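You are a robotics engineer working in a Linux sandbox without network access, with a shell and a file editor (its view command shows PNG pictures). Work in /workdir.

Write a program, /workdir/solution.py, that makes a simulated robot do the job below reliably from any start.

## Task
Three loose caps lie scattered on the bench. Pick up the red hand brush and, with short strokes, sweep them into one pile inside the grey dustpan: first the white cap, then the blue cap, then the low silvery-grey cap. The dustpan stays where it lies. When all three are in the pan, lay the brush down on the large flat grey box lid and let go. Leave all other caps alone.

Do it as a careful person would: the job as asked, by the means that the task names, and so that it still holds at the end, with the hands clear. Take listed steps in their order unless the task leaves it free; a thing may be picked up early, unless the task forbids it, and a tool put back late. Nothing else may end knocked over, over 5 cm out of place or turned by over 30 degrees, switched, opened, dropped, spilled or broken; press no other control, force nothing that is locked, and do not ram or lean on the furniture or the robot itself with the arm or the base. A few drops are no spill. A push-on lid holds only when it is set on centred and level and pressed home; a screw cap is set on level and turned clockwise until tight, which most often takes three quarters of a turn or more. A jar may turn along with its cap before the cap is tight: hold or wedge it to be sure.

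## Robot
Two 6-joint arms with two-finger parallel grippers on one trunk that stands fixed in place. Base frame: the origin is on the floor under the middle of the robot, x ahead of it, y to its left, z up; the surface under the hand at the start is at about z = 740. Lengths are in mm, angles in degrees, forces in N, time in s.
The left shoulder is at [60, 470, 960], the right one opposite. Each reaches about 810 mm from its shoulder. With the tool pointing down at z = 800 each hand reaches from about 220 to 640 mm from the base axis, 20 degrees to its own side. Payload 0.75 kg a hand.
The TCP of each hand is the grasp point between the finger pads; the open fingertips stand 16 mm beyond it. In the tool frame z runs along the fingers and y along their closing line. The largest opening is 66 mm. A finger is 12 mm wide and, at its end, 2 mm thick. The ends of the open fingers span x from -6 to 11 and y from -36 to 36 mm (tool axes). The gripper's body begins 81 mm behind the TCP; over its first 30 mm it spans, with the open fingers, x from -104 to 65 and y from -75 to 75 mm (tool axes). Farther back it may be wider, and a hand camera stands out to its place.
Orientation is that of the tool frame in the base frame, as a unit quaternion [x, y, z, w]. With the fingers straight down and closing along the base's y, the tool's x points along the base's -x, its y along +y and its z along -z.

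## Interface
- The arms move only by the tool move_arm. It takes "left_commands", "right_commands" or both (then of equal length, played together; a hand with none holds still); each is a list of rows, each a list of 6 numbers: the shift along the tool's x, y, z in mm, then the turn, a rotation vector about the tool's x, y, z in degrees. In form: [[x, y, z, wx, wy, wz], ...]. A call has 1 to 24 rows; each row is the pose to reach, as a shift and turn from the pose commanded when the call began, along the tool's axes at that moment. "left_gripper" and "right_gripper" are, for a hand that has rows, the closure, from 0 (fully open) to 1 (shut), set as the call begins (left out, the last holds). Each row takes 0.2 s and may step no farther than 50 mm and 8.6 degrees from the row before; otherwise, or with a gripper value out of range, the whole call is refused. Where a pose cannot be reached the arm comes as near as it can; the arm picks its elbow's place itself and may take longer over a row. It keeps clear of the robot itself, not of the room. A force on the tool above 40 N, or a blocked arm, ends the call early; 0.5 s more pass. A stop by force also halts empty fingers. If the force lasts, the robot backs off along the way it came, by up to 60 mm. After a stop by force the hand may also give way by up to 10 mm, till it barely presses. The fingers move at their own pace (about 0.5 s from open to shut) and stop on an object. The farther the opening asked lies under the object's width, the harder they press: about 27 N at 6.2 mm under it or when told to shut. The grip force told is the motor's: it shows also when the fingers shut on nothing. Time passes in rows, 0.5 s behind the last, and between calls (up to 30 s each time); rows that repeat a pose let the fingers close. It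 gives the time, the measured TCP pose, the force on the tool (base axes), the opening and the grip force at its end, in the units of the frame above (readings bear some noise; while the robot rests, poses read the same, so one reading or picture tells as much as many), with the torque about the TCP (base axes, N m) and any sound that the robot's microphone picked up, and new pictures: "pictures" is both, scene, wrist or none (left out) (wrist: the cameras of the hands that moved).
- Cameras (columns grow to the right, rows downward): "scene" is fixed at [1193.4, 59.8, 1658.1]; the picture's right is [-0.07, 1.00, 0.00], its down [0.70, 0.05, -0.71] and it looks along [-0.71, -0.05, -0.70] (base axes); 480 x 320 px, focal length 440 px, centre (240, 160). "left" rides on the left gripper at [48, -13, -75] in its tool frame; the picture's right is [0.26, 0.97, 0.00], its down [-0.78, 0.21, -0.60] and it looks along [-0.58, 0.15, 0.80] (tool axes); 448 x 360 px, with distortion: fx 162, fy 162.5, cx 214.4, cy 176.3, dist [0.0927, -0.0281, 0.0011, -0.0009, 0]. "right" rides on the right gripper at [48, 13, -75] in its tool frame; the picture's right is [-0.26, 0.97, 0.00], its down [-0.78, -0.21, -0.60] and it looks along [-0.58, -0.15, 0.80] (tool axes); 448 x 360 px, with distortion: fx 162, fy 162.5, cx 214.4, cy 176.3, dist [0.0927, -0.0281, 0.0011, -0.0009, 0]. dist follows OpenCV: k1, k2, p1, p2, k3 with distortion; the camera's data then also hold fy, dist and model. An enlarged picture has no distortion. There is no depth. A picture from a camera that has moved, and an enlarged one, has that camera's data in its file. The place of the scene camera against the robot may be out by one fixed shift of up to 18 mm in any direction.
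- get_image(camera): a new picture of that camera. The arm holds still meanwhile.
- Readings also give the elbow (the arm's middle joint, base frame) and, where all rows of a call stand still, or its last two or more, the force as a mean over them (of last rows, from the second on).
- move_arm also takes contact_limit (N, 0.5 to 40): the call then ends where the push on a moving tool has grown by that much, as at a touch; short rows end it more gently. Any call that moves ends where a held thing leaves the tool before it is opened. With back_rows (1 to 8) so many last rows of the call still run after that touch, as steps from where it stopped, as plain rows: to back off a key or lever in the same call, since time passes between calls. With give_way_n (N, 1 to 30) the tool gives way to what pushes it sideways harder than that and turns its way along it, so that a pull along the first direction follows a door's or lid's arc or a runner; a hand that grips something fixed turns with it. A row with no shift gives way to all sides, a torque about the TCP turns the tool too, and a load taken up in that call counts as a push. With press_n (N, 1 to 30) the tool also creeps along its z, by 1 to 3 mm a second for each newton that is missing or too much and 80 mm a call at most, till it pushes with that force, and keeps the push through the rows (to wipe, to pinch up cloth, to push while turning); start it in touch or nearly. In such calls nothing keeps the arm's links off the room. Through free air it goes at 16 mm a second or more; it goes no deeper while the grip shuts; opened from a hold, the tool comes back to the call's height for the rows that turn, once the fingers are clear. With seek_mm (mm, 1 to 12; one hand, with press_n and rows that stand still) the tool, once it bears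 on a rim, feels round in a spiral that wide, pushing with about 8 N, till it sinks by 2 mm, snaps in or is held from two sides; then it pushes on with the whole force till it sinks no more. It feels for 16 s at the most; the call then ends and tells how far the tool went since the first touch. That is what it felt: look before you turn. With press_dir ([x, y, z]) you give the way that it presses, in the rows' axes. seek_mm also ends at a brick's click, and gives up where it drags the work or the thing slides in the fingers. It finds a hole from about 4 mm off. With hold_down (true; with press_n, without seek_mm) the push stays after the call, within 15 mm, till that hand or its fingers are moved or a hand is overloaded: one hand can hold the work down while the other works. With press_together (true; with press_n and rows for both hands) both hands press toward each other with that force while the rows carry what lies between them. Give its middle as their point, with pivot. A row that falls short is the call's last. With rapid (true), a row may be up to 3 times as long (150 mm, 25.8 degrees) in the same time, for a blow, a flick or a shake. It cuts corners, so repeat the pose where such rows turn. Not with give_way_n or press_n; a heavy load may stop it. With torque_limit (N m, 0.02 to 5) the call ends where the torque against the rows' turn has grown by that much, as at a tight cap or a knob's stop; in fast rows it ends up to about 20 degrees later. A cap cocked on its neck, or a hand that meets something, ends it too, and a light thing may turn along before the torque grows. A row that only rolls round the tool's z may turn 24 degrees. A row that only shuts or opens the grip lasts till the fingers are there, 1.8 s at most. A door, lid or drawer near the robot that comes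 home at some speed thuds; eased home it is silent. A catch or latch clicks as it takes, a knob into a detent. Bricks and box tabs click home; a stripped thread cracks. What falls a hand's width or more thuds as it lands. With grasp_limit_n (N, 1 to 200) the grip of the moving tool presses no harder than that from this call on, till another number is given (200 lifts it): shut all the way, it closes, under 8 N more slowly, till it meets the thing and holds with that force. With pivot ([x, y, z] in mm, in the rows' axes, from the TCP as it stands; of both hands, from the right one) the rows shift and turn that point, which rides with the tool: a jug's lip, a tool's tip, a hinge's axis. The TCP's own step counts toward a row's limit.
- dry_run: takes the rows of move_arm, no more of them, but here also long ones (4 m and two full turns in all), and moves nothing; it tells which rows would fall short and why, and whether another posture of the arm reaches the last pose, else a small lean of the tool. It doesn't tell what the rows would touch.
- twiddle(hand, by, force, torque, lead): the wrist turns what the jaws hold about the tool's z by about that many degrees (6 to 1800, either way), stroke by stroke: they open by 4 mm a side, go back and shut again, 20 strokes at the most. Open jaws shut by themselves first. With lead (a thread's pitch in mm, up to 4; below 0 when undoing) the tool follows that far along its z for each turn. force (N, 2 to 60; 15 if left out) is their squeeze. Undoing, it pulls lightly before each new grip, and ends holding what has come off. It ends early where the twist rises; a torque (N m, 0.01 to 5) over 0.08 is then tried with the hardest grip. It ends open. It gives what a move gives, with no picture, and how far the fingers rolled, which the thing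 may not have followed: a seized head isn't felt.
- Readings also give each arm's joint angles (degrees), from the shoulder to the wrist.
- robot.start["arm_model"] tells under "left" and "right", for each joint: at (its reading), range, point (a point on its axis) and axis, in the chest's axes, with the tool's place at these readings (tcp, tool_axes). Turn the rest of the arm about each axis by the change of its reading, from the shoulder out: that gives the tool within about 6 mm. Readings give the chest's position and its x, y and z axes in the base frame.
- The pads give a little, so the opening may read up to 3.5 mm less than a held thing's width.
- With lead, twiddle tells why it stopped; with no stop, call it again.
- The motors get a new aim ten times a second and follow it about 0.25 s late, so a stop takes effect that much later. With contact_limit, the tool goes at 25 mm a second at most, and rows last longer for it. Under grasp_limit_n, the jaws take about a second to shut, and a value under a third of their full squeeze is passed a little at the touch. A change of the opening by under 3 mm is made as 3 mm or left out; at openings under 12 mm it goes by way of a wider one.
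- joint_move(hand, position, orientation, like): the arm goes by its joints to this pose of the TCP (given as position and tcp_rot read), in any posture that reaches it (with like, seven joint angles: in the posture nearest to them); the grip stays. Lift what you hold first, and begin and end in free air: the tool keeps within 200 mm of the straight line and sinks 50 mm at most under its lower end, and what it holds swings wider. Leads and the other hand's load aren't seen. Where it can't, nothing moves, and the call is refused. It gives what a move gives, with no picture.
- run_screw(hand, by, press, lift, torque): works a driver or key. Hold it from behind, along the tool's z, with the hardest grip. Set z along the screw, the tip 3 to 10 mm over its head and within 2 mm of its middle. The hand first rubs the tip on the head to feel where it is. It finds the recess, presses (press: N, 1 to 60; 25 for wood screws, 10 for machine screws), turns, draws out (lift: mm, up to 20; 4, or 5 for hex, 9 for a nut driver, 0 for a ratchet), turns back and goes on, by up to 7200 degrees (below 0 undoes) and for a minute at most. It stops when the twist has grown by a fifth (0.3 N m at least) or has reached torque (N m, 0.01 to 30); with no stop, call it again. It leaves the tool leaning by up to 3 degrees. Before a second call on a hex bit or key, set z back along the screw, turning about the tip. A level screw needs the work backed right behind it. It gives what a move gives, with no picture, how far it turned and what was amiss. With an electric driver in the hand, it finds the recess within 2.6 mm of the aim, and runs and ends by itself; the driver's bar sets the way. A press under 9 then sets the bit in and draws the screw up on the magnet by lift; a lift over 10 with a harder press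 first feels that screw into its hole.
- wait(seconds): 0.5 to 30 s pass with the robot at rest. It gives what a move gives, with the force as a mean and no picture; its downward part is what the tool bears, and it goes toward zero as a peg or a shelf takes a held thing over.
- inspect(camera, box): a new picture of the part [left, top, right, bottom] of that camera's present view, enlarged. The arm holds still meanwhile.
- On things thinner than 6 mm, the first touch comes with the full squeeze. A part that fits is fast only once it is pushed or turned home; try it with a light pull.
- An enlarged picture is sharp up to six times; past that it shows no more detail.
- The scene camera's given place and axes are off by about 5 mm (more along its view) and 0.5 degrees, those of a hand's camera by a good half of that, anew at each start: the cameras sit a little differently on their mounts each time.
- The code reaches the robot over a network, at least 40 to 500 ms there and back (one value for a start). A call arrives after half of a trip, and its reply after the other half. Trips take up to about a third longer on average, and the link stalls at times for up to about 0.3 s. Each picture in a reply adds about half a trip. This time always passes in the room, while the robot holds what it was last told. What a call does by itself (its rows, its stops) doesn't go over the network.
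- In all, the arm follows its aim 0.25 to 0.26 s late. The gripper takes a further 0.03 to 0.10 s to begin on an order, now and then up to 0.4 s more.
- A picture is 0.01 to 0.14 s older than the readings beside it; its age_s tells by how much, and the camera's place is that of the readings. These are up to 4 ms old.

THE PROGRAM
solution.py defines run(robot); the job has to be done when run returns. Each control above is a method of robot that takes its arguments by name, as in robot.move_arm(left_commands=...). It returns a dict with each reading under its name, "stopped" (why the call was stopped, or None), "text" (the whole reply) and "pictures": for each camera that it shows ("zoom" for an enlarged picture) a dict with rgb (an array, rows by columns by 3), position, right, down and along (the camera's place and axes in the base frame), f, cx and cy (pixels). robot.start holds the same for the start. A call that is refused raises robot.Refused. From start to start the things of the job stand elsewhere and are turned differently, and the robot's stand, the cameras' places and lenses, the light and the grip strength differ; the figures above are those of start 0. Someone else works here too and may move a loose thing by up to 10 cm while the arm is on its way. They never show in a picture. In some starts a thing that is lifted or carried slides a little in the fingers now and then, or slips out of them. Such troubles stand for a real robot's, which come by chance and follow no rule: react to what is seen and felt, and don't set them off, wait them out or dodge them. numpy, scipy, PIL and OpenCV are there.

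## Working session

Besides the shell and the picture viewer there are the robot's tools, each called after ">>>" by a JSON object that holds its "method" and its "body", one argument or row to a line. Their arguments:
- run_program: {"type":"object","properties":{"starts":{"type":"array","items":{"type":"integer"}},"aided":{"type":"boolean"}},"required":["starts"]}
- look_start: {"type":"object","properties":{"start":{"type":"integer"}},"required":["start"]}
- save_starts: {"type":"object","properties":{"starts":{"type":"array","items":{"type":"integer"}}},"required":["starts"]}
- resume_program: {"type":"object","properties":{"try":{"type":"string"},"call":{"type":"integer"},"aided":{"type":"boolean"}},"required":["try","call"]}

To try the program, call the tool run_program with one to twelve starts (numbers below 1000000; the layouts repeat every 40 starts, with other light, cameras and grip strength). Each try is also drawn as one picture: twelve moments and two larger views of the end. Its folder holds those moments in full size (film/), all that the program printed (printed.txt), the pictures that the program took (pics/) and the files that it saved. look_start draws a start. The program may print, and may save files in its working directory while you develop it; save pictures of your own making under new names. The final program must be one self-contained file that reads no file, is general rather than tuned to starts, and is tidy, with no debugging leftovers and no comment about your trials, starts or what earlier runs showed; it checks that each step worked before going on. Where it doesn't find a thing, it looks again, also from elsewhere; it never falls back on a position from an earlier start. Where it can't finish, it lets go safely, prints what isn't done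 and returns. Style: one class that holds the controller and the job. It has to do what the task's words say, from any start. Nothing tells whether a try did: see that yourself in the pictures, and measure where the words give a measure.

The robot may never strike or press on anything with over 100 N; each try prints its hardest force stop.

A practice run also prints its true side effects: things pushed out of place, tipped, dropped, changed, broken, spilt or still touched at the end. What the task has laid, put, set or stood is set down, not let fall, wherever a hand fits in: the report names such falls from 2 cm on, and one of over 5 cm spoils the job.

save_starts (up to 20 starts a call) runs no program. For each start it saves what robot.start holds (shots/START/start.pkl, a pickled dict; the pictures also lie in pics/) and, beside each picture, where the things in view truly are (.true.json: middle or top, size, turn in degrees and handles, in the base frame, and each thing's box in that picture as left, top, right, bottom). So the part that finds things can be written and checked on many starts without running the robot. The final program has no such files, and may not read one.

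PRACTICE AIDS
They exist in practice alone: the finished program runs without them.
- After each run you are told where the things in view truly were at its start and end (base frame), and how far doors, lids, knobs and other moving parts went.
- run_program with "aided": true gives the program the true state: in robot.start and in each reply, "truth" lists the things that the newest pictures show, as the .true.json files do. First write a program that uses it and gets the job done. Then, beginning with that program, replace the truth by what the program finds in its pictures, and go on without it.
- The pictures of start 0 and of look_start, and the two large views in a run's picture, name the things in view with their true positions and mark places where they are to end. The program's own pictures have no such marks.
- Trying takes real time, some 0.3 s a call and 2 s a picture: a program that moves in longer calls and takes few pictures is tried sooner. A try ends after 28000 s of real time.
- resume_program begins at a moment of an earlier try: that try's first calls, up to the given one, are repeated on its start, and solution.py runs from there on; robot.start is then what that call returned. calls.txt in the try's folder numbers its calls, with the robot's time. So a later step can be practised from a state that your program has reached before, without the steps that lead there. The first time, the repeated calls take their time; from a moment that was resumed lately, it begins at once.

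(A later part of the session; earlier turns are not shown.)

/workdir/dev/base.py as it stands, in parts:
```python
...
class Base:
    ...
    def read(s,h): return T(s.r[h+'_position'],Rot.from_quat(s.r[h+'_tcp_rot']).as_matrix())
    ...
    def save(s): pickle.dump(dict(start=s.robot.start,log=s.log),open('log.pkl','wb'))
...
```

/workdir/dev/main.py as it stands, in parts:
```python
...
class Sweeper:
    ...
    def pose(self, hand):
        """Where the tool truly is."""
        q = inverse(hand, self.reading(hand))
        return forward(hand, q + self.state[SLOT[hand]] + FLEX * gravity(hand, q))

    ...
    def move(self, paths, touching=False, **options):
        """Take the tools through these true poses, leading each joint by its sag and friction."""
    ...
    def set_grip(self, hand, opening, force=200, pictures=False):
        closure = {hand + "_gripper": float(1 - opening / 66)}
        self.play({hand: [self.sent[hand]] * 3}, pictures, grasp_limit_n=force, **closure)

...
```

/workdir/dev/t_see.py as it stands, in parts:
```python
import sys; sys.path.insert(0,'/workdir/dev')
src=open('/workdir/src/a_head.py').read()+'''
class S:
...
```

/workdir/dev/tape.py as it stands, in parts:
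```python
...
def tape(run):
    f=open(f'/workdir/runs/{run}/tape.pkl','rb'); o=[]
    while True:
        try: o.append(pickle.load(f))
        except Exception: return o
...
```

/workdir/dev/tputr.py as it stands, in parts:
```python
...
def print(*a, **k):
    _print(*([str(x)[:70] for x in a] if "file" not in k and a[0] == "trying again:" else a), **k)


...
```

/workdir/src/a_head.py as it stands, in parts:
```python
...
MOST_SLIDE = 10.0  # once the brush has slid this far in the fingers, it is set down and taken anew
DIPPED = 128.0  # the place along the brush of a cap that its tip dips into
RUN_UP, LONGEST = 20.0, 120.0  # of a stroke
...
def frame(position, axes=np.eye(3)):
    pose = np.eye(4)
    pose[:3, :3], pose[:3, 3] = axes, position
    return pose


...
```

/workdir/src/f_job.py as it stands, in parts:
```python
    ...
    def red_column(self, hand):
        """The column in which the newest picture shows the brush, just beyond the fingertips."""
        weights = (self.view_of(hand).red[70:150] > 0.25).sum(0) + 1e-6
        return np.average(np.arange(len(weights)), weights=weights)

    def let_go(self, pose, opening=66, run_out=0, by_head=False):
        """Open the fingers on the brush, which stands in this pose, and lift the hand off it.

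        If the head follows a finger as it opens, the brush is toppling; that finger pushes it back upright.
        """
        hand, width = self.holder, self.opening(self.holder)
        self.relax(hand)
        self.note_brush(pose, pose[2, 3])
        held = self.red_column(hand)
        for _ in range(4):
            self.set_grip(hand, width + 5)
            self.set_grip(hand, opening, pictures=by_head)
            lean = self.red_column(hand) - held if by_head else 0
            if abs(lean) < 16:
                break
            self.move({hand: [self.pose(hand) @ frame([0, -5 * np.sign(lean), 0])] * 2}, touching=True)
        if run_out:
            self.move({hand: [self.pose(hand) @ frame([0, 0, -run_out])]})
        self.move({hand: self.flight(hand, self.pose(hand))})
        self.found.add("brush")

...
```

```bash
cd /workdir; python3 - <<'E'
p='src/f_job.py'; s=open(p).read()
old=s[s.index("        for _ in range(4):\n            self.set_grip(hand, width + 5)"):s.index("        if run_out:")]
new='''        for pushes_left in (3, 2, 1, 0):
            self.set_grip(hand, width + 5)
            self.set_grip(hand, opening, pictures=by_head)
            lean = self.red_column(hand) - held if by_head else 0
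            if abs(lean) < TOPPLING or not pushes_left:
                break
            self.move({hand: [self.pose(hand) @ frame([0, -5 * np.sign(lean), 0])] * 2}, touching=True)
'''
open(p,'w').write(s.replace(old,new))
p='src/a_head.py'; s=open(p).read()
s=s.replace('''DIPPED = 128.0''','''TOPPLING = 25  # pixels: a brush that moves so far in the picture as the fingers open doesn't stand by itself
DIPPED = 128.0''',1)
open(p,'w').write(s)
E
./build.sh dbg; awk 'length>120' src/*.py; cat src/c_see.py
```

```text
1757 ../dev/main.py

    # ---------------------------------------------------------------- the map

    def known(self, name):
        return name in self.found

    def pose_of(self, name):
        return place(self.state[SLOT[name]])

    def spot_of(self, name):
        return self.state[SLOT[name]][:3].copy()

    def reset(self, name, value, spread):
        """Set an entry of the state anew, independent of all that was learnt."""
        slot = SLOT[name]
        self.state[slot] = value
        self.cov[slot, :], self.cov[:, slot] = 0, 0
        self.cov[slot, slot] = np.diag(np.square(spread))

    def loosen(self, name, spread):
        self.cov[SLOT[name], SLOT[name]] += np.diag(np.square(spread))

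    def guess(self, name, value):
        """Put a thing on the map at a rough place."""
        height, tilt = (3, 1.5 * DEG) if name == "brush" else (0.5, 0)
        self.reset(name, value, [60, 60, height, 0 if name in CAPS else 0.3, tilt, 0])

    def view_of(self, hand):
        """The newest picture of a hand's camera, prepared for measuring."""
        picture = self.reply["pictures"][hand]
        colour = np.log(cv2.GaussianBlur(picture["rgb"].astype(np.float32), (0, 0), 0.7) + 15)
        red = np.clip((colour[..., 0] - colour[..., 1:].max(-1) - 0.1) / 0.6, 0, 1)
        joints = inverse(hand, self.reading(hand))
        camera = frame(picture["position"], np.column_stack([picture[k] for k in ("right", "down", "along")]))
        lens = Record(focal=np.array([picture["f"], picture.get("fy", picture["f"])]),
                      centre=np.array([picture["cx"], picture["cy"]]) - 0.5, dist=picture.get("dist", np.zeros(5)),
                      mount=np.linalg.inv(forward(hand, joints)) @ camera,
                      free={held: free_mask(hand, held, red.shape, picture["cx"]) for held in (False, True)})
        self.lens[hand] = lens
        return Record(hand=hand, lens=lens, joints=joints + FLEX * gravity(hand, joints), colour=colour, red=red,
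                      grey=colour.mean(-1), free=lens.free[self.holder == hand])

    @staticmethod
    def camera(view, state):
        """Where the camera truly was, by this state."""
        joints = view.joints + state[SLOT[view.hand]] + state[SLOT["wobble"]]
        return forward(view.hand, joints) @ view.lens.mount @ place(state[SLOT[view.hand + " camera"]])

    def plan_view(self, view, image, points):
        """A picture's values at a grid of points, and where they are in free view."""
        pixels = project(view.lens, self.camera(view, self.state), points)
        return sample(image, pixels), sample(view.free, pixels)

    def solve(self, view, name, points, pixels, normals, sigma, start):
        """Fit the state so that a thing's points lie on these pixels, along the normals.

        Returns the state, its covariance, the misses in pixels and how surprising the fit is.
        """
        def misses(state):
            seen = project(view.lens, self.camera(view, state), apply(place(state[SLOT[name]]), points))
            return ((seen - pixels) * normals).sum(-1)

        active = [i for key in (view.hand, view.hand + " camera", "wobble", name)
                  for i in range(SLOT[key].start, SLOT[key].stop) if self.cov[i, i] > 0]
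        state, slope = start, np.zeros((len(points), len(start)))
        for step in range(6):
            miss = misses(state)
            if step % 3 == 0:
                for i in active:
                    slope[:, i] = (misses(state + 1e-4 * (np.arange(len(state)) == i)) - miss) / 1e-4
            noise = sigma ** 2 * (1 + (miss / (3.0 if step < 2 else 1.0)) ** 2 * (name not in CAPS))
            spread = slope @ self.cov @ slope.T
            total = spread + np.diag(noise)
            pull = np.linalg.solve(total, slope @ (state - self.state) - miss)
            state = self.state + self.cov @ slope.T @ pull
        shared = slope @ self.cov
        return state, self.cov - shared.T @ np.linalg.solve(total, shared), misses(state), pull @ spread @ pull

    def accept(self, name, state, cov):
        self.state, self.cov = state, (cov + cov.T) / 2
        self.reset("wobble", 0, WOBBLE_SPREAD)
        self.found.add(name)

    # ---------------------------------------------------------------- things with straight edges

    def match(self, view, name, value, span, turns, most):
        """The best places of a thing's outline within span of value, as states with their scores."""
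        step, pose = 4.0, place(value)
        eye = self.camera(view, self.state)[:3, 3]
        near = len(turns) < 30
        outlines = []
        for turn in turns:
            pose = place(value + [0, 0, 0, turn, 0, 0])
            points, _, dark = edge_samples(name, local(pose, eye if near else value[:3] + [0, 0, 600]))
            if name == "pan" and not near:
                points, dark = points[points[:, 0] <= PAN_LIP], dark[points[:, 0] <= PAN_LIP]
            outlines.append((apply(pose, points), dark @ pose[:3, :3].T))
        level = outlines[0][0][:, 2].mean()
        if near:
            outlines = [(eye + (p - eye) * (level - eye[2]) / (p[:, 2:] - eye[2]), d) for p, d in outlines]
        every = np.concatenate([p[:, :2] for p, _ in outlines])
        low, count = every.min(0) - span, (2 * np.asarray(span) / step).astype(int) + 1
        image, free = self.plan_view(view, view.red if name == "brush" else view.grey,
                                     grid(low, every.max(0) + span + 3 * step, step, level))
        gx, gy = np.gradient(cv2.GaussianBlur(image, (0, 0), 1.0))
        scale = free / (np.hypot(gx, gy) + (0.008 if name == "lid" else 0.025))
        gx, gy, toll = gx * scale, gy * scale, np.float32(0.3) * free
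        scores = np.zeros((len(turns), *count), np.float32)
        for score, (points, dark) in zip(scores, outlines):
            fields = {}
            for (i, j), (dx, dy) in zip(np.rint((points[:, :2] - span - low) / step).astype(int), dark[:, :2].tolist()):
                if (dx, dy) not in fields:
                    fields[dx, dy] = -(gx * dx + gy * dy) / max(np.hypot(dx, dy), 0.1) - toll
                score += fields[dx, dy][i:i + count[0], j:j + count[1]]
        shifts = (np.moveaxis(np.indices(count), 0, -1) * step - span)
        if near:
            scores -= 1.5 * np.log1p((norm(shifts) / 10) ** 2 + (np.array(turns)[:, None, None] / (4 * DEG)) ** 2)
        best = scores.max(0)
        return [(value + [*shifts[i, j], 0, turns[scores[:, i, j].argmax()], 0, 0], best[i, j])
                for i, j in peaks(best, -np.inf, 5, most)]

    def snap(self, view, name, state, span):
        """For each visible edge point of a thing, the nearby edge in the picture."""
        camera, pose = self.camera(view, state), place(state[SLOT[name]])
        points, along, dark = edge_samples(name, local(pose, camera[:3, 3]))
        pixels, ahead, aside = (project(view.lens, camera, apply(pose, points + by)) for by in (0, along, dark))
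        normals = (ahead - pixels)[:, ::-1] * [1, -1] / np.maximum(norm(ahead - pixels), 1e-9)[:, None]
        normals *= np.sign(((aside - pixels) * normals).sum(-1))[:, None]
        offsets = np.arange(-span - 1, span + 1.1, 0.25)
        profile = sample(view.red if name == "brush" else view.grey,
                         pixels[:, None] + offsets[:, None] * normals[:, None])
        drop, offsets = profile[:, :-8] - profile[:, 8:], offsets[4:-4]
        best = (drop * np.exp(-0.5 * (offsets / span) ** 2)).argmax(1)
        visible = (sample(view.free, pixels[None])[0] > 0) & (norm(apply(pose, points) - camera[:3, 3]) < 800)
        least = {"brush": 0.2, "lid": 0.025}.get(name, 0.07)
        good = visible & (drop[np.arange(len(best)), best] > least) & (abs(offsets[best]) < span)
        return points[good], (pixels + offsets[best, None] * normals)[good], normals[good], visible.sum()

    def fit(self, view, name, value):
        """Pull a thing's outline from value onto the picture's edges; the map stays as it is."""
        state = self.state.copy()
        state[SLOT[name]] = value
        for span in (14, 7, 3, 2) if name == "brush" else (5, 3, 2):
            points, pixels, normals, visible = self.snap(view, name, state, span)
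            if len(points) < 10:
                return Record(score=-np.inf, sure=False, visible=visible)
            state, cov, miss, surprise = self.solve(view, name, points, pixels, normals, 1.5, state)
        hits = int((abs(miss) < 1).sum())
        return Record(state=state, cov=cov, surprise=surprise, visible=visible, score=hits - 0.7 * (visible - hits),
                      sure=hits >= max(14, 0.55 * visible))

    def try_anew(self, view, name, value):
        """Like fit, but as if the thing had never been seen."""
        kept = self.state.copy(), self.cov.copy()
        self.guess(name, value)
        result = self.fit(view, name, value)
        self.state, self.cov = kept
        return result

    def track(self, view, name):
        """Update a known thing from a view: True if seen, False if missing, None if out of view."""
        value = self.state[SLOT[name]].copy()
        expected = self.snap(view, name, self.state, 2)[3]
        if expected < 14:
            return None
        span, turns = (40, 2) if name == "bench" else (110, 7)
        (value, _), = self.match(view, name, value, (span, span), np.arange(-turns, turns + 1) * 3 * DEG, 1)
        result = self.fit(view, name, value)
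        if name != "bench" and (not result.sure or result.surprise > 25):
            result = self.try_anew(view, name, value)
            result.sure &= result.score > 18
        if not result.sure or result.surprise > 25:
            return False if expected > 25 else None
        self.accept(name, result.state, result.cov)
        return True

    def search(self, views, name, middle, span, turns, z=BENCH, pitch=0.0, roll=0.0):
        """Look for a thing anywhere in a region of these views and put it on the map."""
        rough = [(score, view, value) for view in views
                 for value, score in self.match(view, name, np.array([*middle, z, 0, pitch, roll]), span, turns, 2)]
        results = []
        for _, view, value in sorted(rough, key=lambda found: -found[0])[:4]:
            starts = [value]
            if name == "pan":
                starts.append(value + [*(PAN_LIP * way(value[3])), np.pi, 0, 0])
            for start in starts:
                (start, _), = self.match(view, name, start, (24, 24), np.arange(-2, 3) * 2 * DEG, 1)
                results.append((self.try_anew(view, name, start), view))
        best, first = max(results, key=lambda found: found[0].score)
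        if not best.sure or best.score < 15:
            return False
        self.accept(name, best.state, best.cov)
        for view in views:
            if view is not first:
                self.track(view, name)
        return True

    def search_brush(self, views, middle, span, z=BENCH):
        """Search for the brush in each way that it can rest and point; keep what all views bear out best."""
        before, outcomes = (self.state, self.cov), []
        for (height, pitch, roll), turns in product(RESTS, np.split(ALL_ROUND, 2)):
            self.state, self.cov = (part.copy() for part in before)
            if self.search(views, "brush", middle, span, turns, z + height, pitch, roll):
                support = [self.brush_support(view) for view in views]
                outcomes.append((sum(support) + 5 * (roll == 0), self.state, self.cov))
        _, self.state, self.cov = max(outcomes, key=lambda outcome: outcome[0], default=(0, *before))
        return bool(outcomes)

    def brush_support(self, view):
        """How well a view agrees with the map's brush: in its outline, and in where the yellow bristles are."""
        points, _, _, visible = self.snap(view, "brush", self.state, 2)
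        brush, support = self.pose_of("brush"), 1.7 * len(points) - 0.7 * visible
        eye = local(brush, self.camera(view, self.state)[:3, 3])
        if visible > 20 and eye[2] < abs(eye[1]):
            colour, free = self.plan_view(view, view.colour, apply(brush, grid((10, -8), (110, 9), 4, 22)))
            yellow = colour[..., 1] - colour[..., 2] - np.median(view.colour[:110, :, 1] - view.colour[:110, :, 2])
            support += 15 * free.mean() * np.sign(np.median(yellow) - 0.13)
        return support

    # ---------------------------------------------------------------- caps

    def rings(self, view, low, high):
        """What looks like a cap in a region: its rim's middle, and how blue and how white it is."""
        def response(z):
            return ring_response(*self.plan_view(view, view.colour, grid(low, high, 2.0, z)), 2.0)

        foot = response(BENCH + 2)
        scores = {height: 0.6 * response(BENCH + height + 1) + 0.4 * foot for height in set(CAPS.values())}
        circle = np.array([way(a) for a in np.arange(0, 360, 15) * DEG])
        camera, found = self.camera(view, self.state), []
        eye = camera[:3, 3]
        for i, j in peaks(np.maximum(*scores.values()), 0.42, 18, 6):
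            around = np.s_[max(i - 4, 0):i + 5, max(j - 4, 0):j + 5]
            rims, fits = {}, {}
            for height, score in scores.items():
                fits[height] = score[around].max()
                weight = np.maximum(score[around] - 0.8 * fits[height], 1e-9)
                cells = grid(low, high, 2.0, BENCH + height + 1)[around]
                rims[height] = (cells * weight[..., None]).sum((0, 1)) / weight.sum()
            rim = rims[max(fits, key=fits.get)]
            colour, free = self.plan_view(view, view.colour, rim + np.array([12, 20, 25, 55])[:, None, None] * circle)
            if free[2].mean() < 0.8 or norm(rim - eye) > 700 or self.edge_room(rim) < 0:
                continue
            around = np.percentile(colour[3], 65, axis=0)
            tint = np.median(colour[:2], (0, 1)) - around
            if tint[2] - tint[0] > -0.2:
                pixels = {height: project(view.lens, camera, rims[height]) for height in rims}
                light = np.percentile(colour[:3].mean(-1), 20) - around.mean()
                found.append(Record(view=view, spot=rim, rims=rims, pixels=pixels, score=max(fits.values()),
                                    blue=tint[2] - tint[0], light=light))
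        return found
```

>>> {"method": "run_program", "body": {
  "starts": [500,501,502,503,504,505,506,507,508,509,510,511]
}}

```text
start 500: the program ran to its end; ended at 375 s after 121 calls; force stops 0; side effects: none; picture: runs/076_start500/film.png
truly, at the start (base frame, mm): hand brush middle [267.0, -292.0, 779.0], turned 79.0 degrees; ribbed cap middle [559.0, 12.0, 753.0], turned -64.0 degrees; dustpan middle [484.0, 256.0, 772.0], turned -82.0 degrees; ribbed cap middle [361.0, 12.0, 753.0], turned -98.0 degrees; short-shot cap middle [276.0, 103.0, 748.0], turned -24.0 degrees; packing box lid middle [504.0, -228.0, 749.0], turned 103.0 degrees
truly, at the end (base frame, mm): hand brush middle [500.0, -220.0, 797.0], turned 119.0 degrees; ribbed cap middle [485.0, 235.0, 757.0], turned -61.0 degrees; dustpan middle [483.0, 260.0, 772.0], turned -82.0 degrees; ribbed cap middle [448.0, 191.0, 757.0], turned -101.0 degrees; short-shot cap middle [503.0, 176.0, 753.0], turned -22.0 degrees; packing box lid middle [504.0, -228.0, 749.0], turned 103.0 degrees; marker pen middle [440.0, -650.0, 749.0], turned -70.0 degrees; sponge middle [540.0, -640.0, 756.0]
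truly, parts that move: mould cleaner spray button slides from 0 (shut) to 3 (open) mm: -0 at the start, -0 to -0 on the way, -0 at the end
calls 121 swept 3 laid True wall 371

start 501: the program ran to its end; ended at 1348 s after 487 calls; force stops 0; side effects: none; picture: runs/076_start501/film.png
truly, at the start (base frame, mm): hand brush middle [328.0, -228.0, 779.0], turned 104.0 degrees; ribbed cap middle [610.0, 97.0, 753.0], turned -142.0 degrees; dustpan middle [551.0, 448.0, 772.0], turned 176.0 degrees; ribbed cap middle [334.0, 55.0, 753.0], turned -105.0 degrees; short-shot cap middle [344.0, 168.0, 748.0], turned -177.0 degrees; packing box lid middle [522.0, -320.0, 749.0], turned 88.0 degrees
truly, at the end (base frame, mm): hand brush middle [523.0, -311.0, 797.0], turned 103.0 degrees; ribbed cap middle [524.0, 456.0, 757.0], turned -127.0 degrees; dustpan middle [553.0, 448.0, 772.0], turned 177.0 degrees; ribbed cap middle [506.0, 394.0, 757.0], turned -103.0 degrees; short-shot cap middle [470.0, 438.0, 753.0], turned -163.0 degrees; packing box lid middle [522.0, -320.0, 749.0], turned 88.0 degrees; marker pen middle [440.0, -600.0, 749.0], turned -70.0 degrees; sponge middle [540.0, -590.0, 756.0]
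truly, parts that move: mould release spray button slides from 0 (shut) to 3 (open) mm: -0 at the start, -0 to -0 on the way, -0 at the end; emergency stop button slides from 0 (shut) to 6 (open) mm: 0 at the start, 0 to 0 on the way, 0 at the end; mould cleaner spray button slides from 0 (shut) to 3 (open) mm: -0 at the start, -0 to -0 on the way, -0 at the end; rust guard spray button slides from 0 (shut) to 3 (open) mm: -0 at the start, -0 to -0 on the way, -0 at the end; power on button slides from 0 (shut) to 3 (open) mm: -0 at the start, -0 to -0 on the way, -0 at the end
calls 487 swept 3 laid True wall 1221

start 502: the program ran to its end; ended at 366 s after 128 calls; force stops 0; side effects: none; picture: runs/076_start502/film.png
truly, at the start (base frame, mm): hand brush middle [424.0, -251.0, 779.0], turned -97.0 degrees; ribbed cap middle [584.0, 71.0, 753.0], turned 178.0 degrees; dustpan middle [616.0, 387.0, 772.0], turned -160.0 degrees; ribbed cap middle [410.0, 91.0, 753.0], turned -116.0 degrees; short-shot cap middle [310.0, 151.0, 748.0], turned 83.0 degrees; packing box lid middle [590.0, -240.0, 749.0], turned -90.0 degrees
truly, at the end (base frame, mm): hand brush middle [586.0, -236.0, 797.0], turned 106.0 degrees; ribbed cap middle [586.0, 392.0, 757.0], turned -152.0 degrees; dustpan middle [618.0, 388.0, 772.0], turned -159.0 degrees; ribbed cap middle [564.0, 332.0, 757.0], turned -122.0 degrees; short-shot cap middle [530.0, 378.0, 753.0], turned 65.0 degrees; packing box lid middle [590.0, -240.0, 749.0], turned -90.0 degrees; marker pen middle [490.0, -600.0, 749.0], turned -70.0 degrees; sponge middle [590.0, -590.0, 756.0]
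truly, parts that move: right bench drawer slides from 0 (shut) to 360 (open) mm: 0 at the start, 0 to 0 on the way, 0 at the end; mould cleaner spray button slides from 0 (shut) to 3 (open) mm: -0 at the start, -0 to -0 on the way, -0 at the end
calls 128 swept 3 laid True wall 391

start 503: the program ran to its end; ended at 720 s after 290 calls; force stops 0; side effects: none; picture: runs/076_start503/film.png
truly, at the start (base frame, mm): hand brush middle [361.0, -357.0, 779.0], turned 1.0 degrees; ribbed cap middle [597.0, 28.0, 753.0], turned 47.0 degrees; dustpan middle [688.0, 329.0, 772.0], turned 134.0 degrees; ribbed cap middle [433.0, -5.0, 753.0], turned 146.0 degrees; short-shot cap middle [315.0, 100.0, 748.0], turned 93.0 degrees; packing box lid middle [640.0, -290.0, 749.0], turned -90.0 degrees
truly, at the end (base frame, mm): hand brush middle [635.0, -290.0, 797.0], turned -120.0 degrees; ribbed cap middle [667.0, 337.0, 757.0], turned 27.0 degrees; dustpan middle [690.0, 328.0, 772.0], turned 134.0 degrees; ribbed cap middle [611.0, 350.0, 757.0], turned 130.0 degrees; short-shot cap middle [638.0, 401.0, 753.0], turned 97.0 degrees; packing box lid middle [640.0, -290.0, 749.0], turned -90.0 degrees; marker pen middle [540.0, -650.0, 749.0], turned -70.0 degrees
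truly, parts that move: right bench drawer slides from 0 (shut) to 360 (open) mm: 0 at the start, 0 to 0 on the way, 0 at the end; left bench drawer slides from 0 (shut) to 360 (open) mm: 0 at the start, 0 to 0 on the way, 0 at the end; mould cleaner spray button slides from 0 (shut) to 3 (open) mm: -0 at the start, -0 to -0 on the way, -0 at the end; mould release spray button slides from 0 (shut) to 3 (open) mm: -0 at the start, -0 to -0 on the way, -0 at the end
calls 290 swept 3 laid True wall 706

start 504: the program ran to its end; ended at 542 s after 192 calls; force stops 0; side effects: none; picture: runs/076_start504/film.png
truly, at the start (base frame, mm): hand brush middle [319.0, -437.0, 779.0], turned 44.0 degrees; ribbed cap middle [661.0, -135.0, 753.0], turned -69.0 degrees; dustpan middle [678.0, 148.0, 772.0], turned 114.0 degrees; ribbed cap middle [432.0, -140.0, 753.0], turned 133.0 degrees; short-shot cap middle [323.0, -49.0, 748.0], turned 171.0 degrees; packing box lid middle [610.0, -477.0, 749.0], turned 85.0 degrees; left bench drawer middle [383.0, 0.0, 616.0], slid to 0.0 (shut 0.0, open 360.0)
truly, at the end (base frame, mm): hand brush middle [394.0, 37.0, 779.0], turned -30.0 degrees; ribbed cap middle [626.0, 272.0, 759.0], turned -66.0 degrees; dustpan middle [681.0, 145.0, 772.0], turned 114.0 degrees; ribbed cap middle [432.0, -140.0, 753.0], turned 133.0 degrees; short-shot cap middle [323.0, -49.0, 748.0], turned 171.0 degrees; packing box lid middle [610.0, -477.0, 749.0], turned 85.0 degrees
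truly, parts that move: left bench drawer slides from 0 (shut) to 360 (open) mm: 0 at the start, 0 to 0 on the way, 0 at the end; right bench drawer slides from 0 (shut) to 360 (open) mm: 0 at the start, 0 to 0 on the way, 0 at the end; mould cleaner spray button slides from 0 (shut) to 3 (open) mm: -0 at the start, -0 to -0 on the way, -0 at the end
stopping: the white cap isn't to be seen; not done: the white cap isn't in the pan, the blue cap isn't in the pan, the grey cap isn't in the pan, the brush isn't on the lid
calls 192 swept 0 laid False wall 540

start 505: the program ran to its end; ended at 893 s after 307 calls; force stops 0; side effects: none; picture: runs/076_start505/film.png
truly, at the start (base frame, mm): hand brush middle [320.0, -291.0, 779.0], turned 32.0 degrees; ribbed cap middle [614.0, 99.0, 753.0], turned -161.0 degrees; dustpan middle [604.0, 387.0, 772.0], turned 165.0 degrees; ribbed cap middle [400.0, 110.0, 753.0], turned -90.0 degrees; short-shot cap middle [293.0, 202.0, 748.0], turned -39.0 degrees; packing box lid middle [590.0, -190.0, 749.0], turned -90.0 degrees
truly, at the end (base frame, mm): hand brush middle [586.0, -193.0, 797.0], turned -120.0 degrees; ribbed cap middle [589.0, 399.0, 757.0], turned -142.0 degrees; dustpan middle [614.0, 385.0, 772.0], turned 166.0 degrees; ribbed cap middle [542.0, 361.0, 757.0], turned -85.0 degrees; short-shot cap middle [535.0, 418.0, 753.0], turned -38.0 degrees; packing box lid middle [590.0, -190.0, 749.0], turned -90.0 degrees; marker pen middle [490.0, -550.0, 749.0], turned -70.0 degrees; sponge middle [590.0, -540.0, 756.0]
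truly, parts that move: mould release spray button slides from 0 (shut) to 3 (open) mm: -0 at the start, -0 to -0 on the way, -0 at the end; mould cleaner spray button slides from 0 (shut) to 3 (open) mm: -0 at the start, -0 to -0 on the way, -0 at the end; right bench drawer slides from 0 (shut) to 360 (open) mm: 0 at the start, 0 to 0 on the way, 0 at the end; left bench drawer slides from 0 (shut) to 360 (open) mm: 0 at the start, 0 to 0 on the way, 0 at the end; power off button slides from 0 (shut) to 3 (open) mm: -0 at the start, -0 to -0 on the way, -0 at the end; power on button slides from 0 (shut) to 3 (open) mm: -0 at the start, -0 to -0 on the way, -0 at the end; emergency stop button slides from 0 (shut) to 6 (open) mm: 0 at the start, 0 to 0 on the way, 0 at the end
calls 307 swept 3 laid True wall 853

start 506: the program ran to its end; ended at 857 s after 326 calls; force stops 0; side effects: none; picture: runs/076_start506/film.png
truly, at the start (base frame, mm): hand brush middle [322.0, -224.0, 779.0], turned -153.0 degrees; ribbed cap middle [600.0, 56.0, 753.0], turned 179.0 degrees; dustpan middle [664.0, 377.0, 772.0], turned 129.0 degrees; ribbed cap middle [409.0, 62.0, 753.0], turned 161.0 degrees; short-shot cap middle [256.0, 132.0, 748.0], turned 152.0 degrees; packing box lid middle [590.0, -240.0, 749.0], turned -90.0 degrees; left bench drawer middle [333.0, 200.0, 616.0], slid to 0.0 (shut 0.0, open 360.0)
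truly, at the end (base frame, mm): hand brush middle [587.0, -246.0, 797.0], turned 106.0 degrees; ribbed cap middle [677.0, 376.0, 756.0], turned 172.0 degrees; dustpan middle [664.0, 377.0, 772.0], turned 129.0 degrees; ribbed cap middle [648.0, 425.0, 757.0], turned -106.0 degrees; short-shot cap middle [595.0, 405.0, 752.0], turned 176.0 degrees; packing box lid middle [590.0, -240.0, 749.0], turned -90.0 degrees; marker pen middle [490.0, -600.0, 749.0], turned -70.0 degrees; sponge middle [590.0, -590.0, 756.0]
truly, parts that move: left bench drawer slides from 0 (shut) to 360 (open) mm: 0 at the start, 0 to 0 on the way, 0 at the end; right bench drawer slides from 0 (shut) to 360 (open) mm: 0 at the start, 0 to 0 on the way, 0 at the end; mould cleaner spray button slides from 0 (shut) to 3 (open) mm: -0 at the start, -0 to -0 on the way, -0 at the end
trying again: the brush left the hand
calls 326 swept 3 laid True wall 869

start 507: the program ran to its end; ended at 499 s after 143 calls; force stops 0; side effects: none; picture: runs/076_start507/film.png
truly, at the start (base frame, mm): hand brush middle [292.0, -346.0, 779.0], turned 54.0 degrees; ribbed cap middle [592.0, -13.0, 753.0], turned 91.0 degrees; dustpan middle [524.0, 424.0, 772.0], turned -159.0 degrees; ribbed cap middle [385.0, 61.0, 753.0], turned 124.0 degrees; short-shot cap middle [310.0, 160.0, 748.0], turned 127.0 degrees; packing box lid middle [561.0, -237.0, 749.0], turned 80.0 degrees
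truly, at the end (base frame, mm): hand brush middle [560.0, -233.0, 797.0], turned 95.0 degrees; ribbed cap middle [498.0, 412.0, 757.0], turned 96.0 degrees; dustpan middle [524.0, 424.0, 772.0], turned -159.0 degrees; ribbed cap middle [489.0, 350.0, 757.0], turned 143.0 degrees; short-shot cap middle [439.0, 379.0, 753.0], turned 126.0 degrees; packing box lid middle [561.0, -237.0, 749.0], turned 80.0 degrees; marker pen middle [490.0, -600.0, 749.0], turned -70.0 degrees; sponge middle [590.0, -590.0, 756.0]
truly, parts that move: right bench drawer slides from 0 (shut) to 360 (open) mm: 0 at the start, 0 to 0 on the way, 0 at the end; mould cleaner spray button slides from 0 (shut) to 3 (open) mm: -0 at the start, -0 to -0 on the way, -0 at the end; left bench drawer slides from 0 (shut) to 360 (open) mm: 0 at the start, 0 to 0 on the way, 0 at the end
calls 143 swept 3 laid True wall 512

start 508: the program ran to its end; ended at 526 s after 228 calls; force stops 0; side effects: none; picture: runs/076_start508/film.png
truly, at the start (base frame, mm): hand brush middle [325.0, -144.0, 779.0], turned 28.0 degrees; ribbed cap middle [650.0, 112.0, 753.0], turned -116.0 degrees; dustpan middle [607.0, 429.0, 772.0], turned -112.0 degrees; ribbed cap middle [405.0, 121.0, 753.0], turned 59.0 degrees; short-shot cap middle [313.0, 202.0, 748.0], turned -100.0 degrees; packing box lid middle [590.0, -190.0, 749.0], turned -90.0 degrees
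truly, at the end (base frame, mm): hand brush middle [589.0, -189.0, 797.0], turned -119.0 degrees; ribbed cap middle [583.0, 409.0, 757.0], turned -116.0 degrees; dustpan middle [608.0, 429.0, 772.0], turned -112.0 degrees; ribbed cap middle [621.0, 366.0, 757.0], turned 48.0 degrees; short-shot cap middle [567.0, 346.0, 753.0], turned -118.0 degrees; packing box lid middle [590.0, -190.0, 749.0], turned -90.0 degrees; marker pen middle [490.0, -550.0, 749.0], turned -70.0 degrees; sponge middle [590.0, -540.0, 756.0]
truly, parts that move: mould release spray button slides from 0 (shut) to 3 (open) mm: -0 at the start, -0 to -0 on the way, -0 at the end; mould cleaner spray button slides from 0 (shut) to 3 (open) mm: -0 at the start, -0 to -0 on the way, -0 at the end; right bench drawer slides from 0 (shut) to 360 (open) mm: 0 at the start, 0 to 0 on the way, 0 at the end; power off button slides from 0 (shut) to 3 (open) mm: -0 at the start, -0 to -0 on the way, -0 at the end; power on button slides from 0 (shut) to 3 (open) mm: -0 at the start, -0 to -0 on the way, -0 at the end; emergency stop button slides from 0 (shut) to 6 (open) mm: 0 at the start, 0 to 0 on the way, 0 at the end
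calls 228 swept 3 laid True wall 531

start 509: the program ran to its end; ended at 604 s after 235 calls; force stops 0; side effects: none; picture: runs/076_start509/film.png
truly, at the start (base frame, mm): hand brush middle [327.0, -217.0, 779.0], turned -86.0 degrees; ribbed cap middle [639.0, -80.0, 753.0], turned 114.0 degrees; dustpan middle [679.0, 266.0, 772.0], turned 174.0 degrees; ribbed cap middle [413.0, 7.0, 753.0], turned -140.0 degrees; short-shot cap middle [342.0, 103.0, 748.0], turned -65.0 degrees; packing box lid middle [584.0, -324.0, 749.0], turned -88.0 degrees; left bench drawer middle [333.0, 150.0, 616.0], slid to 0.0 (shut 0.0, open 360.0)
truly, at the end (base frame, mm): hand brush middle [582.0, -318.0, 797.0], turned 107.0 degrees; ribbed cap middle [654.0, 277.0, 757.0], turned 125.0 degrees; dustpan middle [681.0, 266.0, 772.0], turned 174.0 degrees; ribbed cap middle [683.0, 215.0, 756.0], turned -152.0 degrees; short-shot cap middle [626.0, 214.0, 752.0], turned -64.0 degrees; packing box lid middle [584.0, -324.0, 749.0], turned -88.0 degrees; marker pen middle [490.0, -650.0, 749.0], turned -70.0 degrees; sponge middle [590.0, -640.0, 756.0]
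truly, parts that move: left bench drawer slides from 0 (shut) to 360 (open) mm: 0 at the start, 0 to 0 on the way, 0 at the end; mould cleaner spray button slides from 0 (shut) to 3 (open) mm: -0 at the start, -0 to -0 on the way, -0 at the end; mould release spray button slides from 0 (shut) to 3 (open) mm: -0 at the start, -0 to -0 on the way, -0 at the end; rust guard spray button slides from 0 (shut) to 3 (open) mm: -0 at the start, -0 to -0 on the way, -0 at the end
trying again: the brush left the hand
trying again: stopped in row 1 (left hand): the held thing left the tool; the comman
calls 235 swept 3 laid True wall 600

start 510: the program ran to its end; ended at 1261 s after 526 calls; force stops 0; side effects: none; picture: runs/076_start510/film.png
truly, at the start (base frame, mm): hand brush middle [266.0, -277.0, 779.0], turned 71.0 degrees; ribbed cap middle [556.0, -84.0, 753.0], turned 59.0 degrees; dustpan middle [611.0, 285.0, 772.0], turned 121.0 degrees; ribbed cap middle [380.0, 3.0, 753.0], turned 20.0 degrees; short-shot cap middle [320.0, 110.0, 748.0], turned 33.0 degrees; packing box lid middle [561.0, -350.0, 749.0], turned -90.0 degrees
truly, at the end (base frame, mm): hand brush middle [559.0, -349.0, 797.0], turned 106.0 degrees; ribbed cap middle [620.0, 297.0, 756.0], turned 87.0 degrees; dustpan middle [614.0, 281.0, 772.0], turned 122.0 degrees; ribbed cap middle [566.0, 318.0, 757.0], turned 52.0 degrees; short-shot cap middle [594.0, 367.0, 753.0], turned 33.0 degrees; packing box lid middle [561.0, -350.0, 749.0], turned -90.0 degrees; marker pen middle [490.0, -650.0, 749.0], turned -70.0 degrees; sponge middle [590.0, -640.0, 756.0]
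truly, parts that move: right bench drawer slides from 0 (shut) to 360 (open) mm: 0 at the start, 0 to 0 on the way, 0 at the end; mould cleaner spray button slides from 0 (shut) to 3 (open) mm: -0 at the start, -0 to -0 on the way, -0 at the end; mould release spray button slides from 0 (shut) to 3 (open) mm: -0 at the start, -0 to -0 on the way, -0 at the end; rust guard spray button slides from 0 (shut) to 3 (open) mm: -0 at the start, -0 to -0 on the way, -0 at the end
calls 526 swept 3 laid True wall 1239

start 511: the program ran to its end; ended at 162 s after 57 calls; force stops 0; side effects: none; picture: runs/076_start511/film.png
truly, at the start (base frame, mm): hand brush middle [340.0, -355.0, 779.0], turned -90.0 degrees; ribbed cap middle [636.0, -111.0, 753.0], turned -86.0 degrees; dustpan middle [576.0, 268.0, 772.0], turned 78.0 degrees; ribbed cap middle [400.0, -40.0, 753.0], turned -90.0 degrees; short-shot cap middle [225.0, 39.0, 748.0], turned -9.0 degrees; packing box lid middle [568.0, -399.0, 749.0], turned -85.0 degrees; left bench drawer middle [333.0, 100.0, 616.0], slid to 0.0 (shut 0.0, open 360.0)
truly, at the end (base frame, mm): hand brush middle [376.0, 78.0, 779.0], turned 45.0 degrees; ribbed cap middle [585.0, -12.0, 753.0], turned -100.0 degrees; dustpan middle [576.0, 268.0, 772.0], turned 78.0 degrees; ribbed cap middle [400.0, -40.0, 753.0], turned -90.0 degrees; short-shot cap middle [225.0, 39.0, 748.0], turned -9.0 degrees; packing box lid middle [568.0, -399.0, 749.0], turned -85.0 degrees; marker pen middle [490.0, -700.0, 749.0], turned -70.0 degrees
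truly, parts that move: left bench drawer slides from 0 (shut) to 360 (open) mm: 0 at the start, 0 to 0 on the way, 0 at the end; mould cleaner spray button slides from 0 (shut) to 3 (open) mm: -0 at the start, -0 to -0 on the way, -0 at the end
stopping: the brush can't take the white cap to the pan's mouth; not done: the white cap isn't in the pan, the blue cap isn't in the pan, the grey cap isn't in the pan, the brush isn't on the lid
calls 57 swept 0 laid False wall 192
```

```bash
cd /workdir; grep -v "^\[[0-9]* [0-9]*s\] sweep_stroke" runs/076_start504/log.txt | cut -c1-190 | tail -130 | head -100; ls runs/076_start504/pics | tail -5; cat dev/mont.py
```

```text
[24 70s] put brush[ 460 -240]/15/r0/z0
[25 73s] look right {'pan': None, 'bench': None, 'lid': True}
[25 73s] check_brush right True brush[ 456 -238]/15/r0/z-1
[29 81s] take right w 35.5 seat 0/0
[31 88s] look left {'pan': None, 'bench': None, 'lid': True}
[31 88s] track_caps ['white']
[31 88s] find_cap white[ 665 -135] pan[614 310]/-66 age 3 seat 0/0 w 66.0
[31 88s] next_stroke white at [ 428.  -130.2] dir 136 turn -158 L 120.0 hold [  1. 116.   3.   0.]  price 34.6
[36 113s] look left {'pan': None, 'bench': None, 'lid': True}
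[36 113s] track_caps ['white']
[36 113s] find_cap white[579 -51] pan[614 310]/-66 age 4 seat 0/0 w 66.0 OFF along 1 side 0
[36 113s] next_stroke white at [ 317.  -176.9] dir 136 turn -158 L 120.0 hold [ 1. 92.  3.  0.]  price 18.0
[51 149s] put brush[380  60]/45/r0/z0
[54 161s] look left {'pan': True, 'bench': None, 'lid': True}
[54 161s] check_brush left True brush[376  66]/44/r0/z2
[60 174s] settle -2/-2
[60 174s] take left w 21.5 seat -2/-2
[61 176s] look left {'pan': None, 'bench': None, 'lid': None}
[61 176s] track_caps ['white']
[61 176s] find_cap white[500  33] pan[614 309]/-67 age 1 seat -1/-0 w 21.5 OFF along -6 side -6
[61 176s] next_stroke white at [ 208.5 -214.6] dir 106 turn 172 L 80.0 hold [  1.  92.   3. -14.]  price 15.9
[64 188s] look left {'pan': True, 'bench': True, 'lid': None}
[64 188s] track_caps ['white']
[64 188s] find_cap white[481 105] pan[614 309]/-66 age 0 seat -1/-0 w 21.5 OFF along -5 side -1
[64 188s] next_stroke white at [ 133.4 -204. ] dir 114 turn 180 L 105.0 hold [ 1. 92.  3.  0.]  price 14.4
[67 200s] look left {'pan': True, 'bench': True, 'lid': None}
[67 200s] track_caps ['white']
[67 200s] find_cap white[437 197] pan[614 309]/-66 age 0 seat -1/-0 w 21.5 OFF along -3 side 4
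[67 200s] next_stroke white at [  30.7 -207.6] dir 91 turn 157 L 90.0 hold [ 1. 92.  3. 14.]  price 12.5
[70 212s] look left {'pan': True, 'bench': True, 'lid': None}
[70 212s] track_caps ['white']
[70 212s] find_cap white[438 282] pan[614 308]/-66 age 0 seat 3/4 w 21.5 OFF along -6 side -4
[70 212s] next_stroke white at [ -47.8 -171.1] dir 24 turn 90 L 110.0 hold [  1. 116.   3. -14.]  price 10.8
[73 225s] look left {'pan': True, 'bench': True, 'lid': None}
[73 225s] track_caps ['white']
[73 225s] find_cap white[533 326] pan[613 307]/-66 age 0 seat -0/2 w 21.5 OFF along -6 side 2
[73 225s] next_stroke white at [-49.3 -65.2] dir -58 turn 7 L 40.0 hold [-1. 92.  3.  0.] MOUNT gap 21 price 7.1
[77 235s] look left {'pan': True, 'bench': True, 'lid': None}
[77 235s] track_caps ['white']
[77 235s] find_cap white[554 301] pan[613 306]/-66 age 0 seat -1/0 w 21.6 OFF along -5 side 5
[77 235s] next_stroke white at [-19.8 -56.1] dir -66 turn 0 L 15.0 hold [ -1.  60.   3. -14.] MOUNT gap -9 price 7.5
[81 244s] look left {'pan': True, 'bench': True, 'lid': None}
[81 244s] track_caps ['white']
[81 244s] find_cap white[557 298] pan[614 306]/-65 age 0 seat -1/0 w 21.6 OFF along -2 side 1
[81 244s] next_stroke white at [-16.2 -55.3] dir -20 turn 45 L 75.0 hold [  1. 116.   3.  14.]  price 3.9
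[84 258s] look left {'pan': True, 'bench': None, 'lid': None}
[84 258s] track_caps ['white']
[84 258s] find_cap white[623 274] pan[613 305]/-66 age 0 seat -1/0 w 21.6 OFF along -5 side 1
[84 258s] next_stroke white at [32.4 -2.8] dir -66 turn 0 L 110.0 hold [-1. 60.  3.  0.]  price 2.0
[100 291s] put brush[360 120]/75/r0/z0
[101 293s] look left {'pan': True, 'bench': True, 'lid': None}
[101 293s] check_brush left True brush[361 123]/74/r0/z-0
[107 307s] settle 1/2
[107 307s] take left w 21.6 seat 1/2
[108 310s] look left {'pan': True, 'bench': True, 'lid': None}
[108 310s] track_caps []
[109 314s] look left {'pan': True, 'bench': True, 'lid': None}
[109 314s] track_caps ['white']
[109 314s] find_cap white[625 282] pan[613 303]/-65 age 0 seat 1/2 w 21.6 OFF along -7 side 4
[109 314s] next_stroke white at [23.8  1.3] dir -65 turn 0 L 120.0 hold [-1. 60.  3.  0.]  price 2.1
[122 339s] put brush[360 120]/75/r0/z0
[123 341s] look left {'pan': True, 'bench': True, 'lid': None}
[123 341s] check_brush left True brush[359 116]/74/r0/z1
[129 354s] settle 0/0
[129 354s] take left w 21.6 seat 0/0
[130 358s] look left {'pan': True, 'bench': True, 'lid': None}
[130 358s] track_caps ['white']
[130 358s] find_cap white[627 284] pan[617 304]/-65 age 0 seat 0/0 w 21.6 OFF along -1 side 3
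[130 358s] next_stroke white at [22.5  0.3] dir -65 turn 0 L 120.0 hold [-1. 60.  3.  0.]  price 2.1
[143 387s] put brush[520 -20]/-15/r0/z0
[144 392s] look left {'pan': True, 'bench': True, 'lid': True}
[144 392s] check_brush left True brush[523 -29]/-16/r0/z-1
[150 404s] settle 2/4
[150 404s] take left w 21.6 seat 2/4
[151 410s] look left {'pan': True, 'bench': True, 'lid': None}
[151 410s] track_caps []
[152 412s] look left {'pan': True, 'bench': True, 'lid': None}
[152 412s] track_caps []
[153 414s] look left {'pan': True, 'bench': None, 'lid': None}
[153 414s] track_caps []
[154 419s] look left {'pan': True, 'bench': None, 'lid': None}
[154 419s] track_caps []
[155 422s] look left {'pan': True, 'bench': True, 'lid': None}
[155 422s] track_caps []
[156 424s] look left {'pan': True, 'bench': None, 'lid': None}
[156 424s] track_caps []
[157 427s] look left {'pan': None, 'bench': None, 'lid': None}
[157 427s] track_caps []
[158 432s] look left {'pan': True, 'bench': None, 'lid': None}
[158 432s] track_caps []
[159 434s] look left {'pan': True, 'bench': None, 'lid': None}
[159 434s] track_caps []
[160 437s] look left {'pan': True, 'bench': None, 'lid': None}
[160 437s] track_caps []
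[161 442s] look left {'pan': True, 'bench': True, 'lid': None}
[161 442s] track_caps []
[162 445s] look left {'pan': None, 'bench': None, 'lid': None}
[162 445s] track_caps []
[163 449s] look left {'pan': None, 'bench': None, 'lid': None}
[163 449s] track_caps []
227_left.png
228_left.json
228_left.png
229_left.json
229_left.png
import sys, glob
from PIL import Image, ImageDraw
run, a, b = sys.argv[1], int(sys.argv[2]), int(sys.argv[3])
cols = int(sys.argv[4]) if len(sys.argv) > 4 else 3
files = [f for f in sorted(glob.glob(f"/workdir/runs/{run}/pics/*.png")) if a <= int(f.split("/")[-1].split("_")[0]) <= b]
W, H = 448, 360
im = Image.new("RGB", (W * cols, H * ((len(files) + cols - 1) // cols)))
for i, f in enumerate(files):
    t = Image.open(f).convert("RGB").resize((W, H)); ImageDraw.Draw(t).text((4, 345), f.split("/")[-1], fill="yellow")
    im.paste(t, (W * (i % cols), H * (i // cols)))
im.save("/workdir/pics/z.png"); print(len(files), im.size)
```

View /workdir/runs/076_start504/film.png

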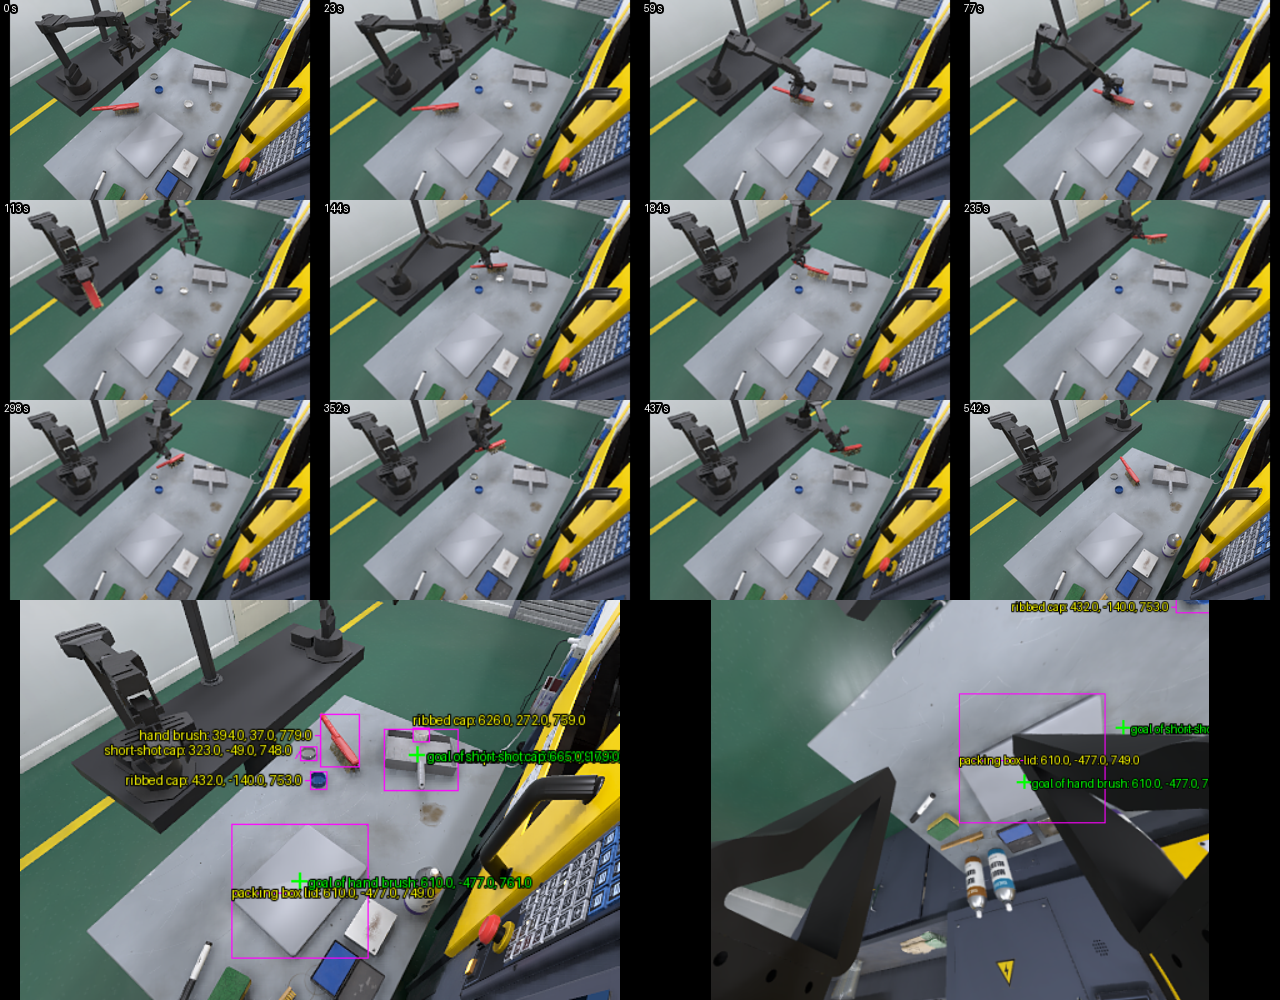

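```bash
cd /workdir; cat dev/tape.py | head -30; cat > dev/pk.py <<'E'
import sys, pickle, numpy as np
from PIL import Image, ImageDraw
def load(run):
    out=[]; f=open(f"/workdir/runs/{run}/tape.pkl","rb")
    while True:
        try: out.append(pickle.load(f))
        except EOFError: return out
if __name__=="__main__":
    t=load(sys.argv[1]); idx=[int(a) for a in sys.argv[2:]]
    ims=[]
    for i in idx:
        for k,p in (t[i][2].get("pictures") or {}).items():
            im=Image.fromarray(p["rgb"]).resize((448,360)); ImageDraw.Draw(im).text((4,345),f"{i} {k}",fill="yellow"); ims.append(im)
    cols=min(3,len(ims)); out=Image.new("RGB",(448*cols,360*((len(ims)+cols-1)//cols)))
    for i,im in enumerate(ims): out.paste(im,(448*(i%cols),360*(i//cols)))
    out.save("/workdir/pics/z.png"); print(len(ims))
E
python3 dev/pk.py 076_start504 84 85 109 110 130 131 151 152 153
```

```text
import pickle,sys,numpy as np
sys.path.insert(0,'/workdir/dev')
from main import *
np.set_printoptions(precision=1,suppress=True,linewidth=220)
def tape(run):
    f=open(f'/workdir/runs/{run}/tape.pkl','rb'); o=[]
    while True:
        try: o.append(pickle.load(f))
        except Exception: return o
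def pose_in(r,h): return frame(r[h+'_position'],Rotation.from_quat(r[h+'_tcp_rot']).as_matrix())
if __name__=='__main__':
    T=tape(sys.argv[1]); h=sys.argv[2]
    for i in range(int(sys.argv[3]),min(len(T),int(sys.argv[4]))):
        n,k,r=T[i]; p=pose_in(r,h)
        print(i,r['time_s'],'rows',len(k.get(h+'_commands',[])),p[:3,3],'reach %.0f'%norm(wrist(h,p)),np.array(r[h+'_joint angles'])[[0,1,3,4,5,6]],'F',np.array(r[h+'_wrist_force']),'w',r[h+'_gripper_width'],(r['stopped'] or '')[:18])
8
```

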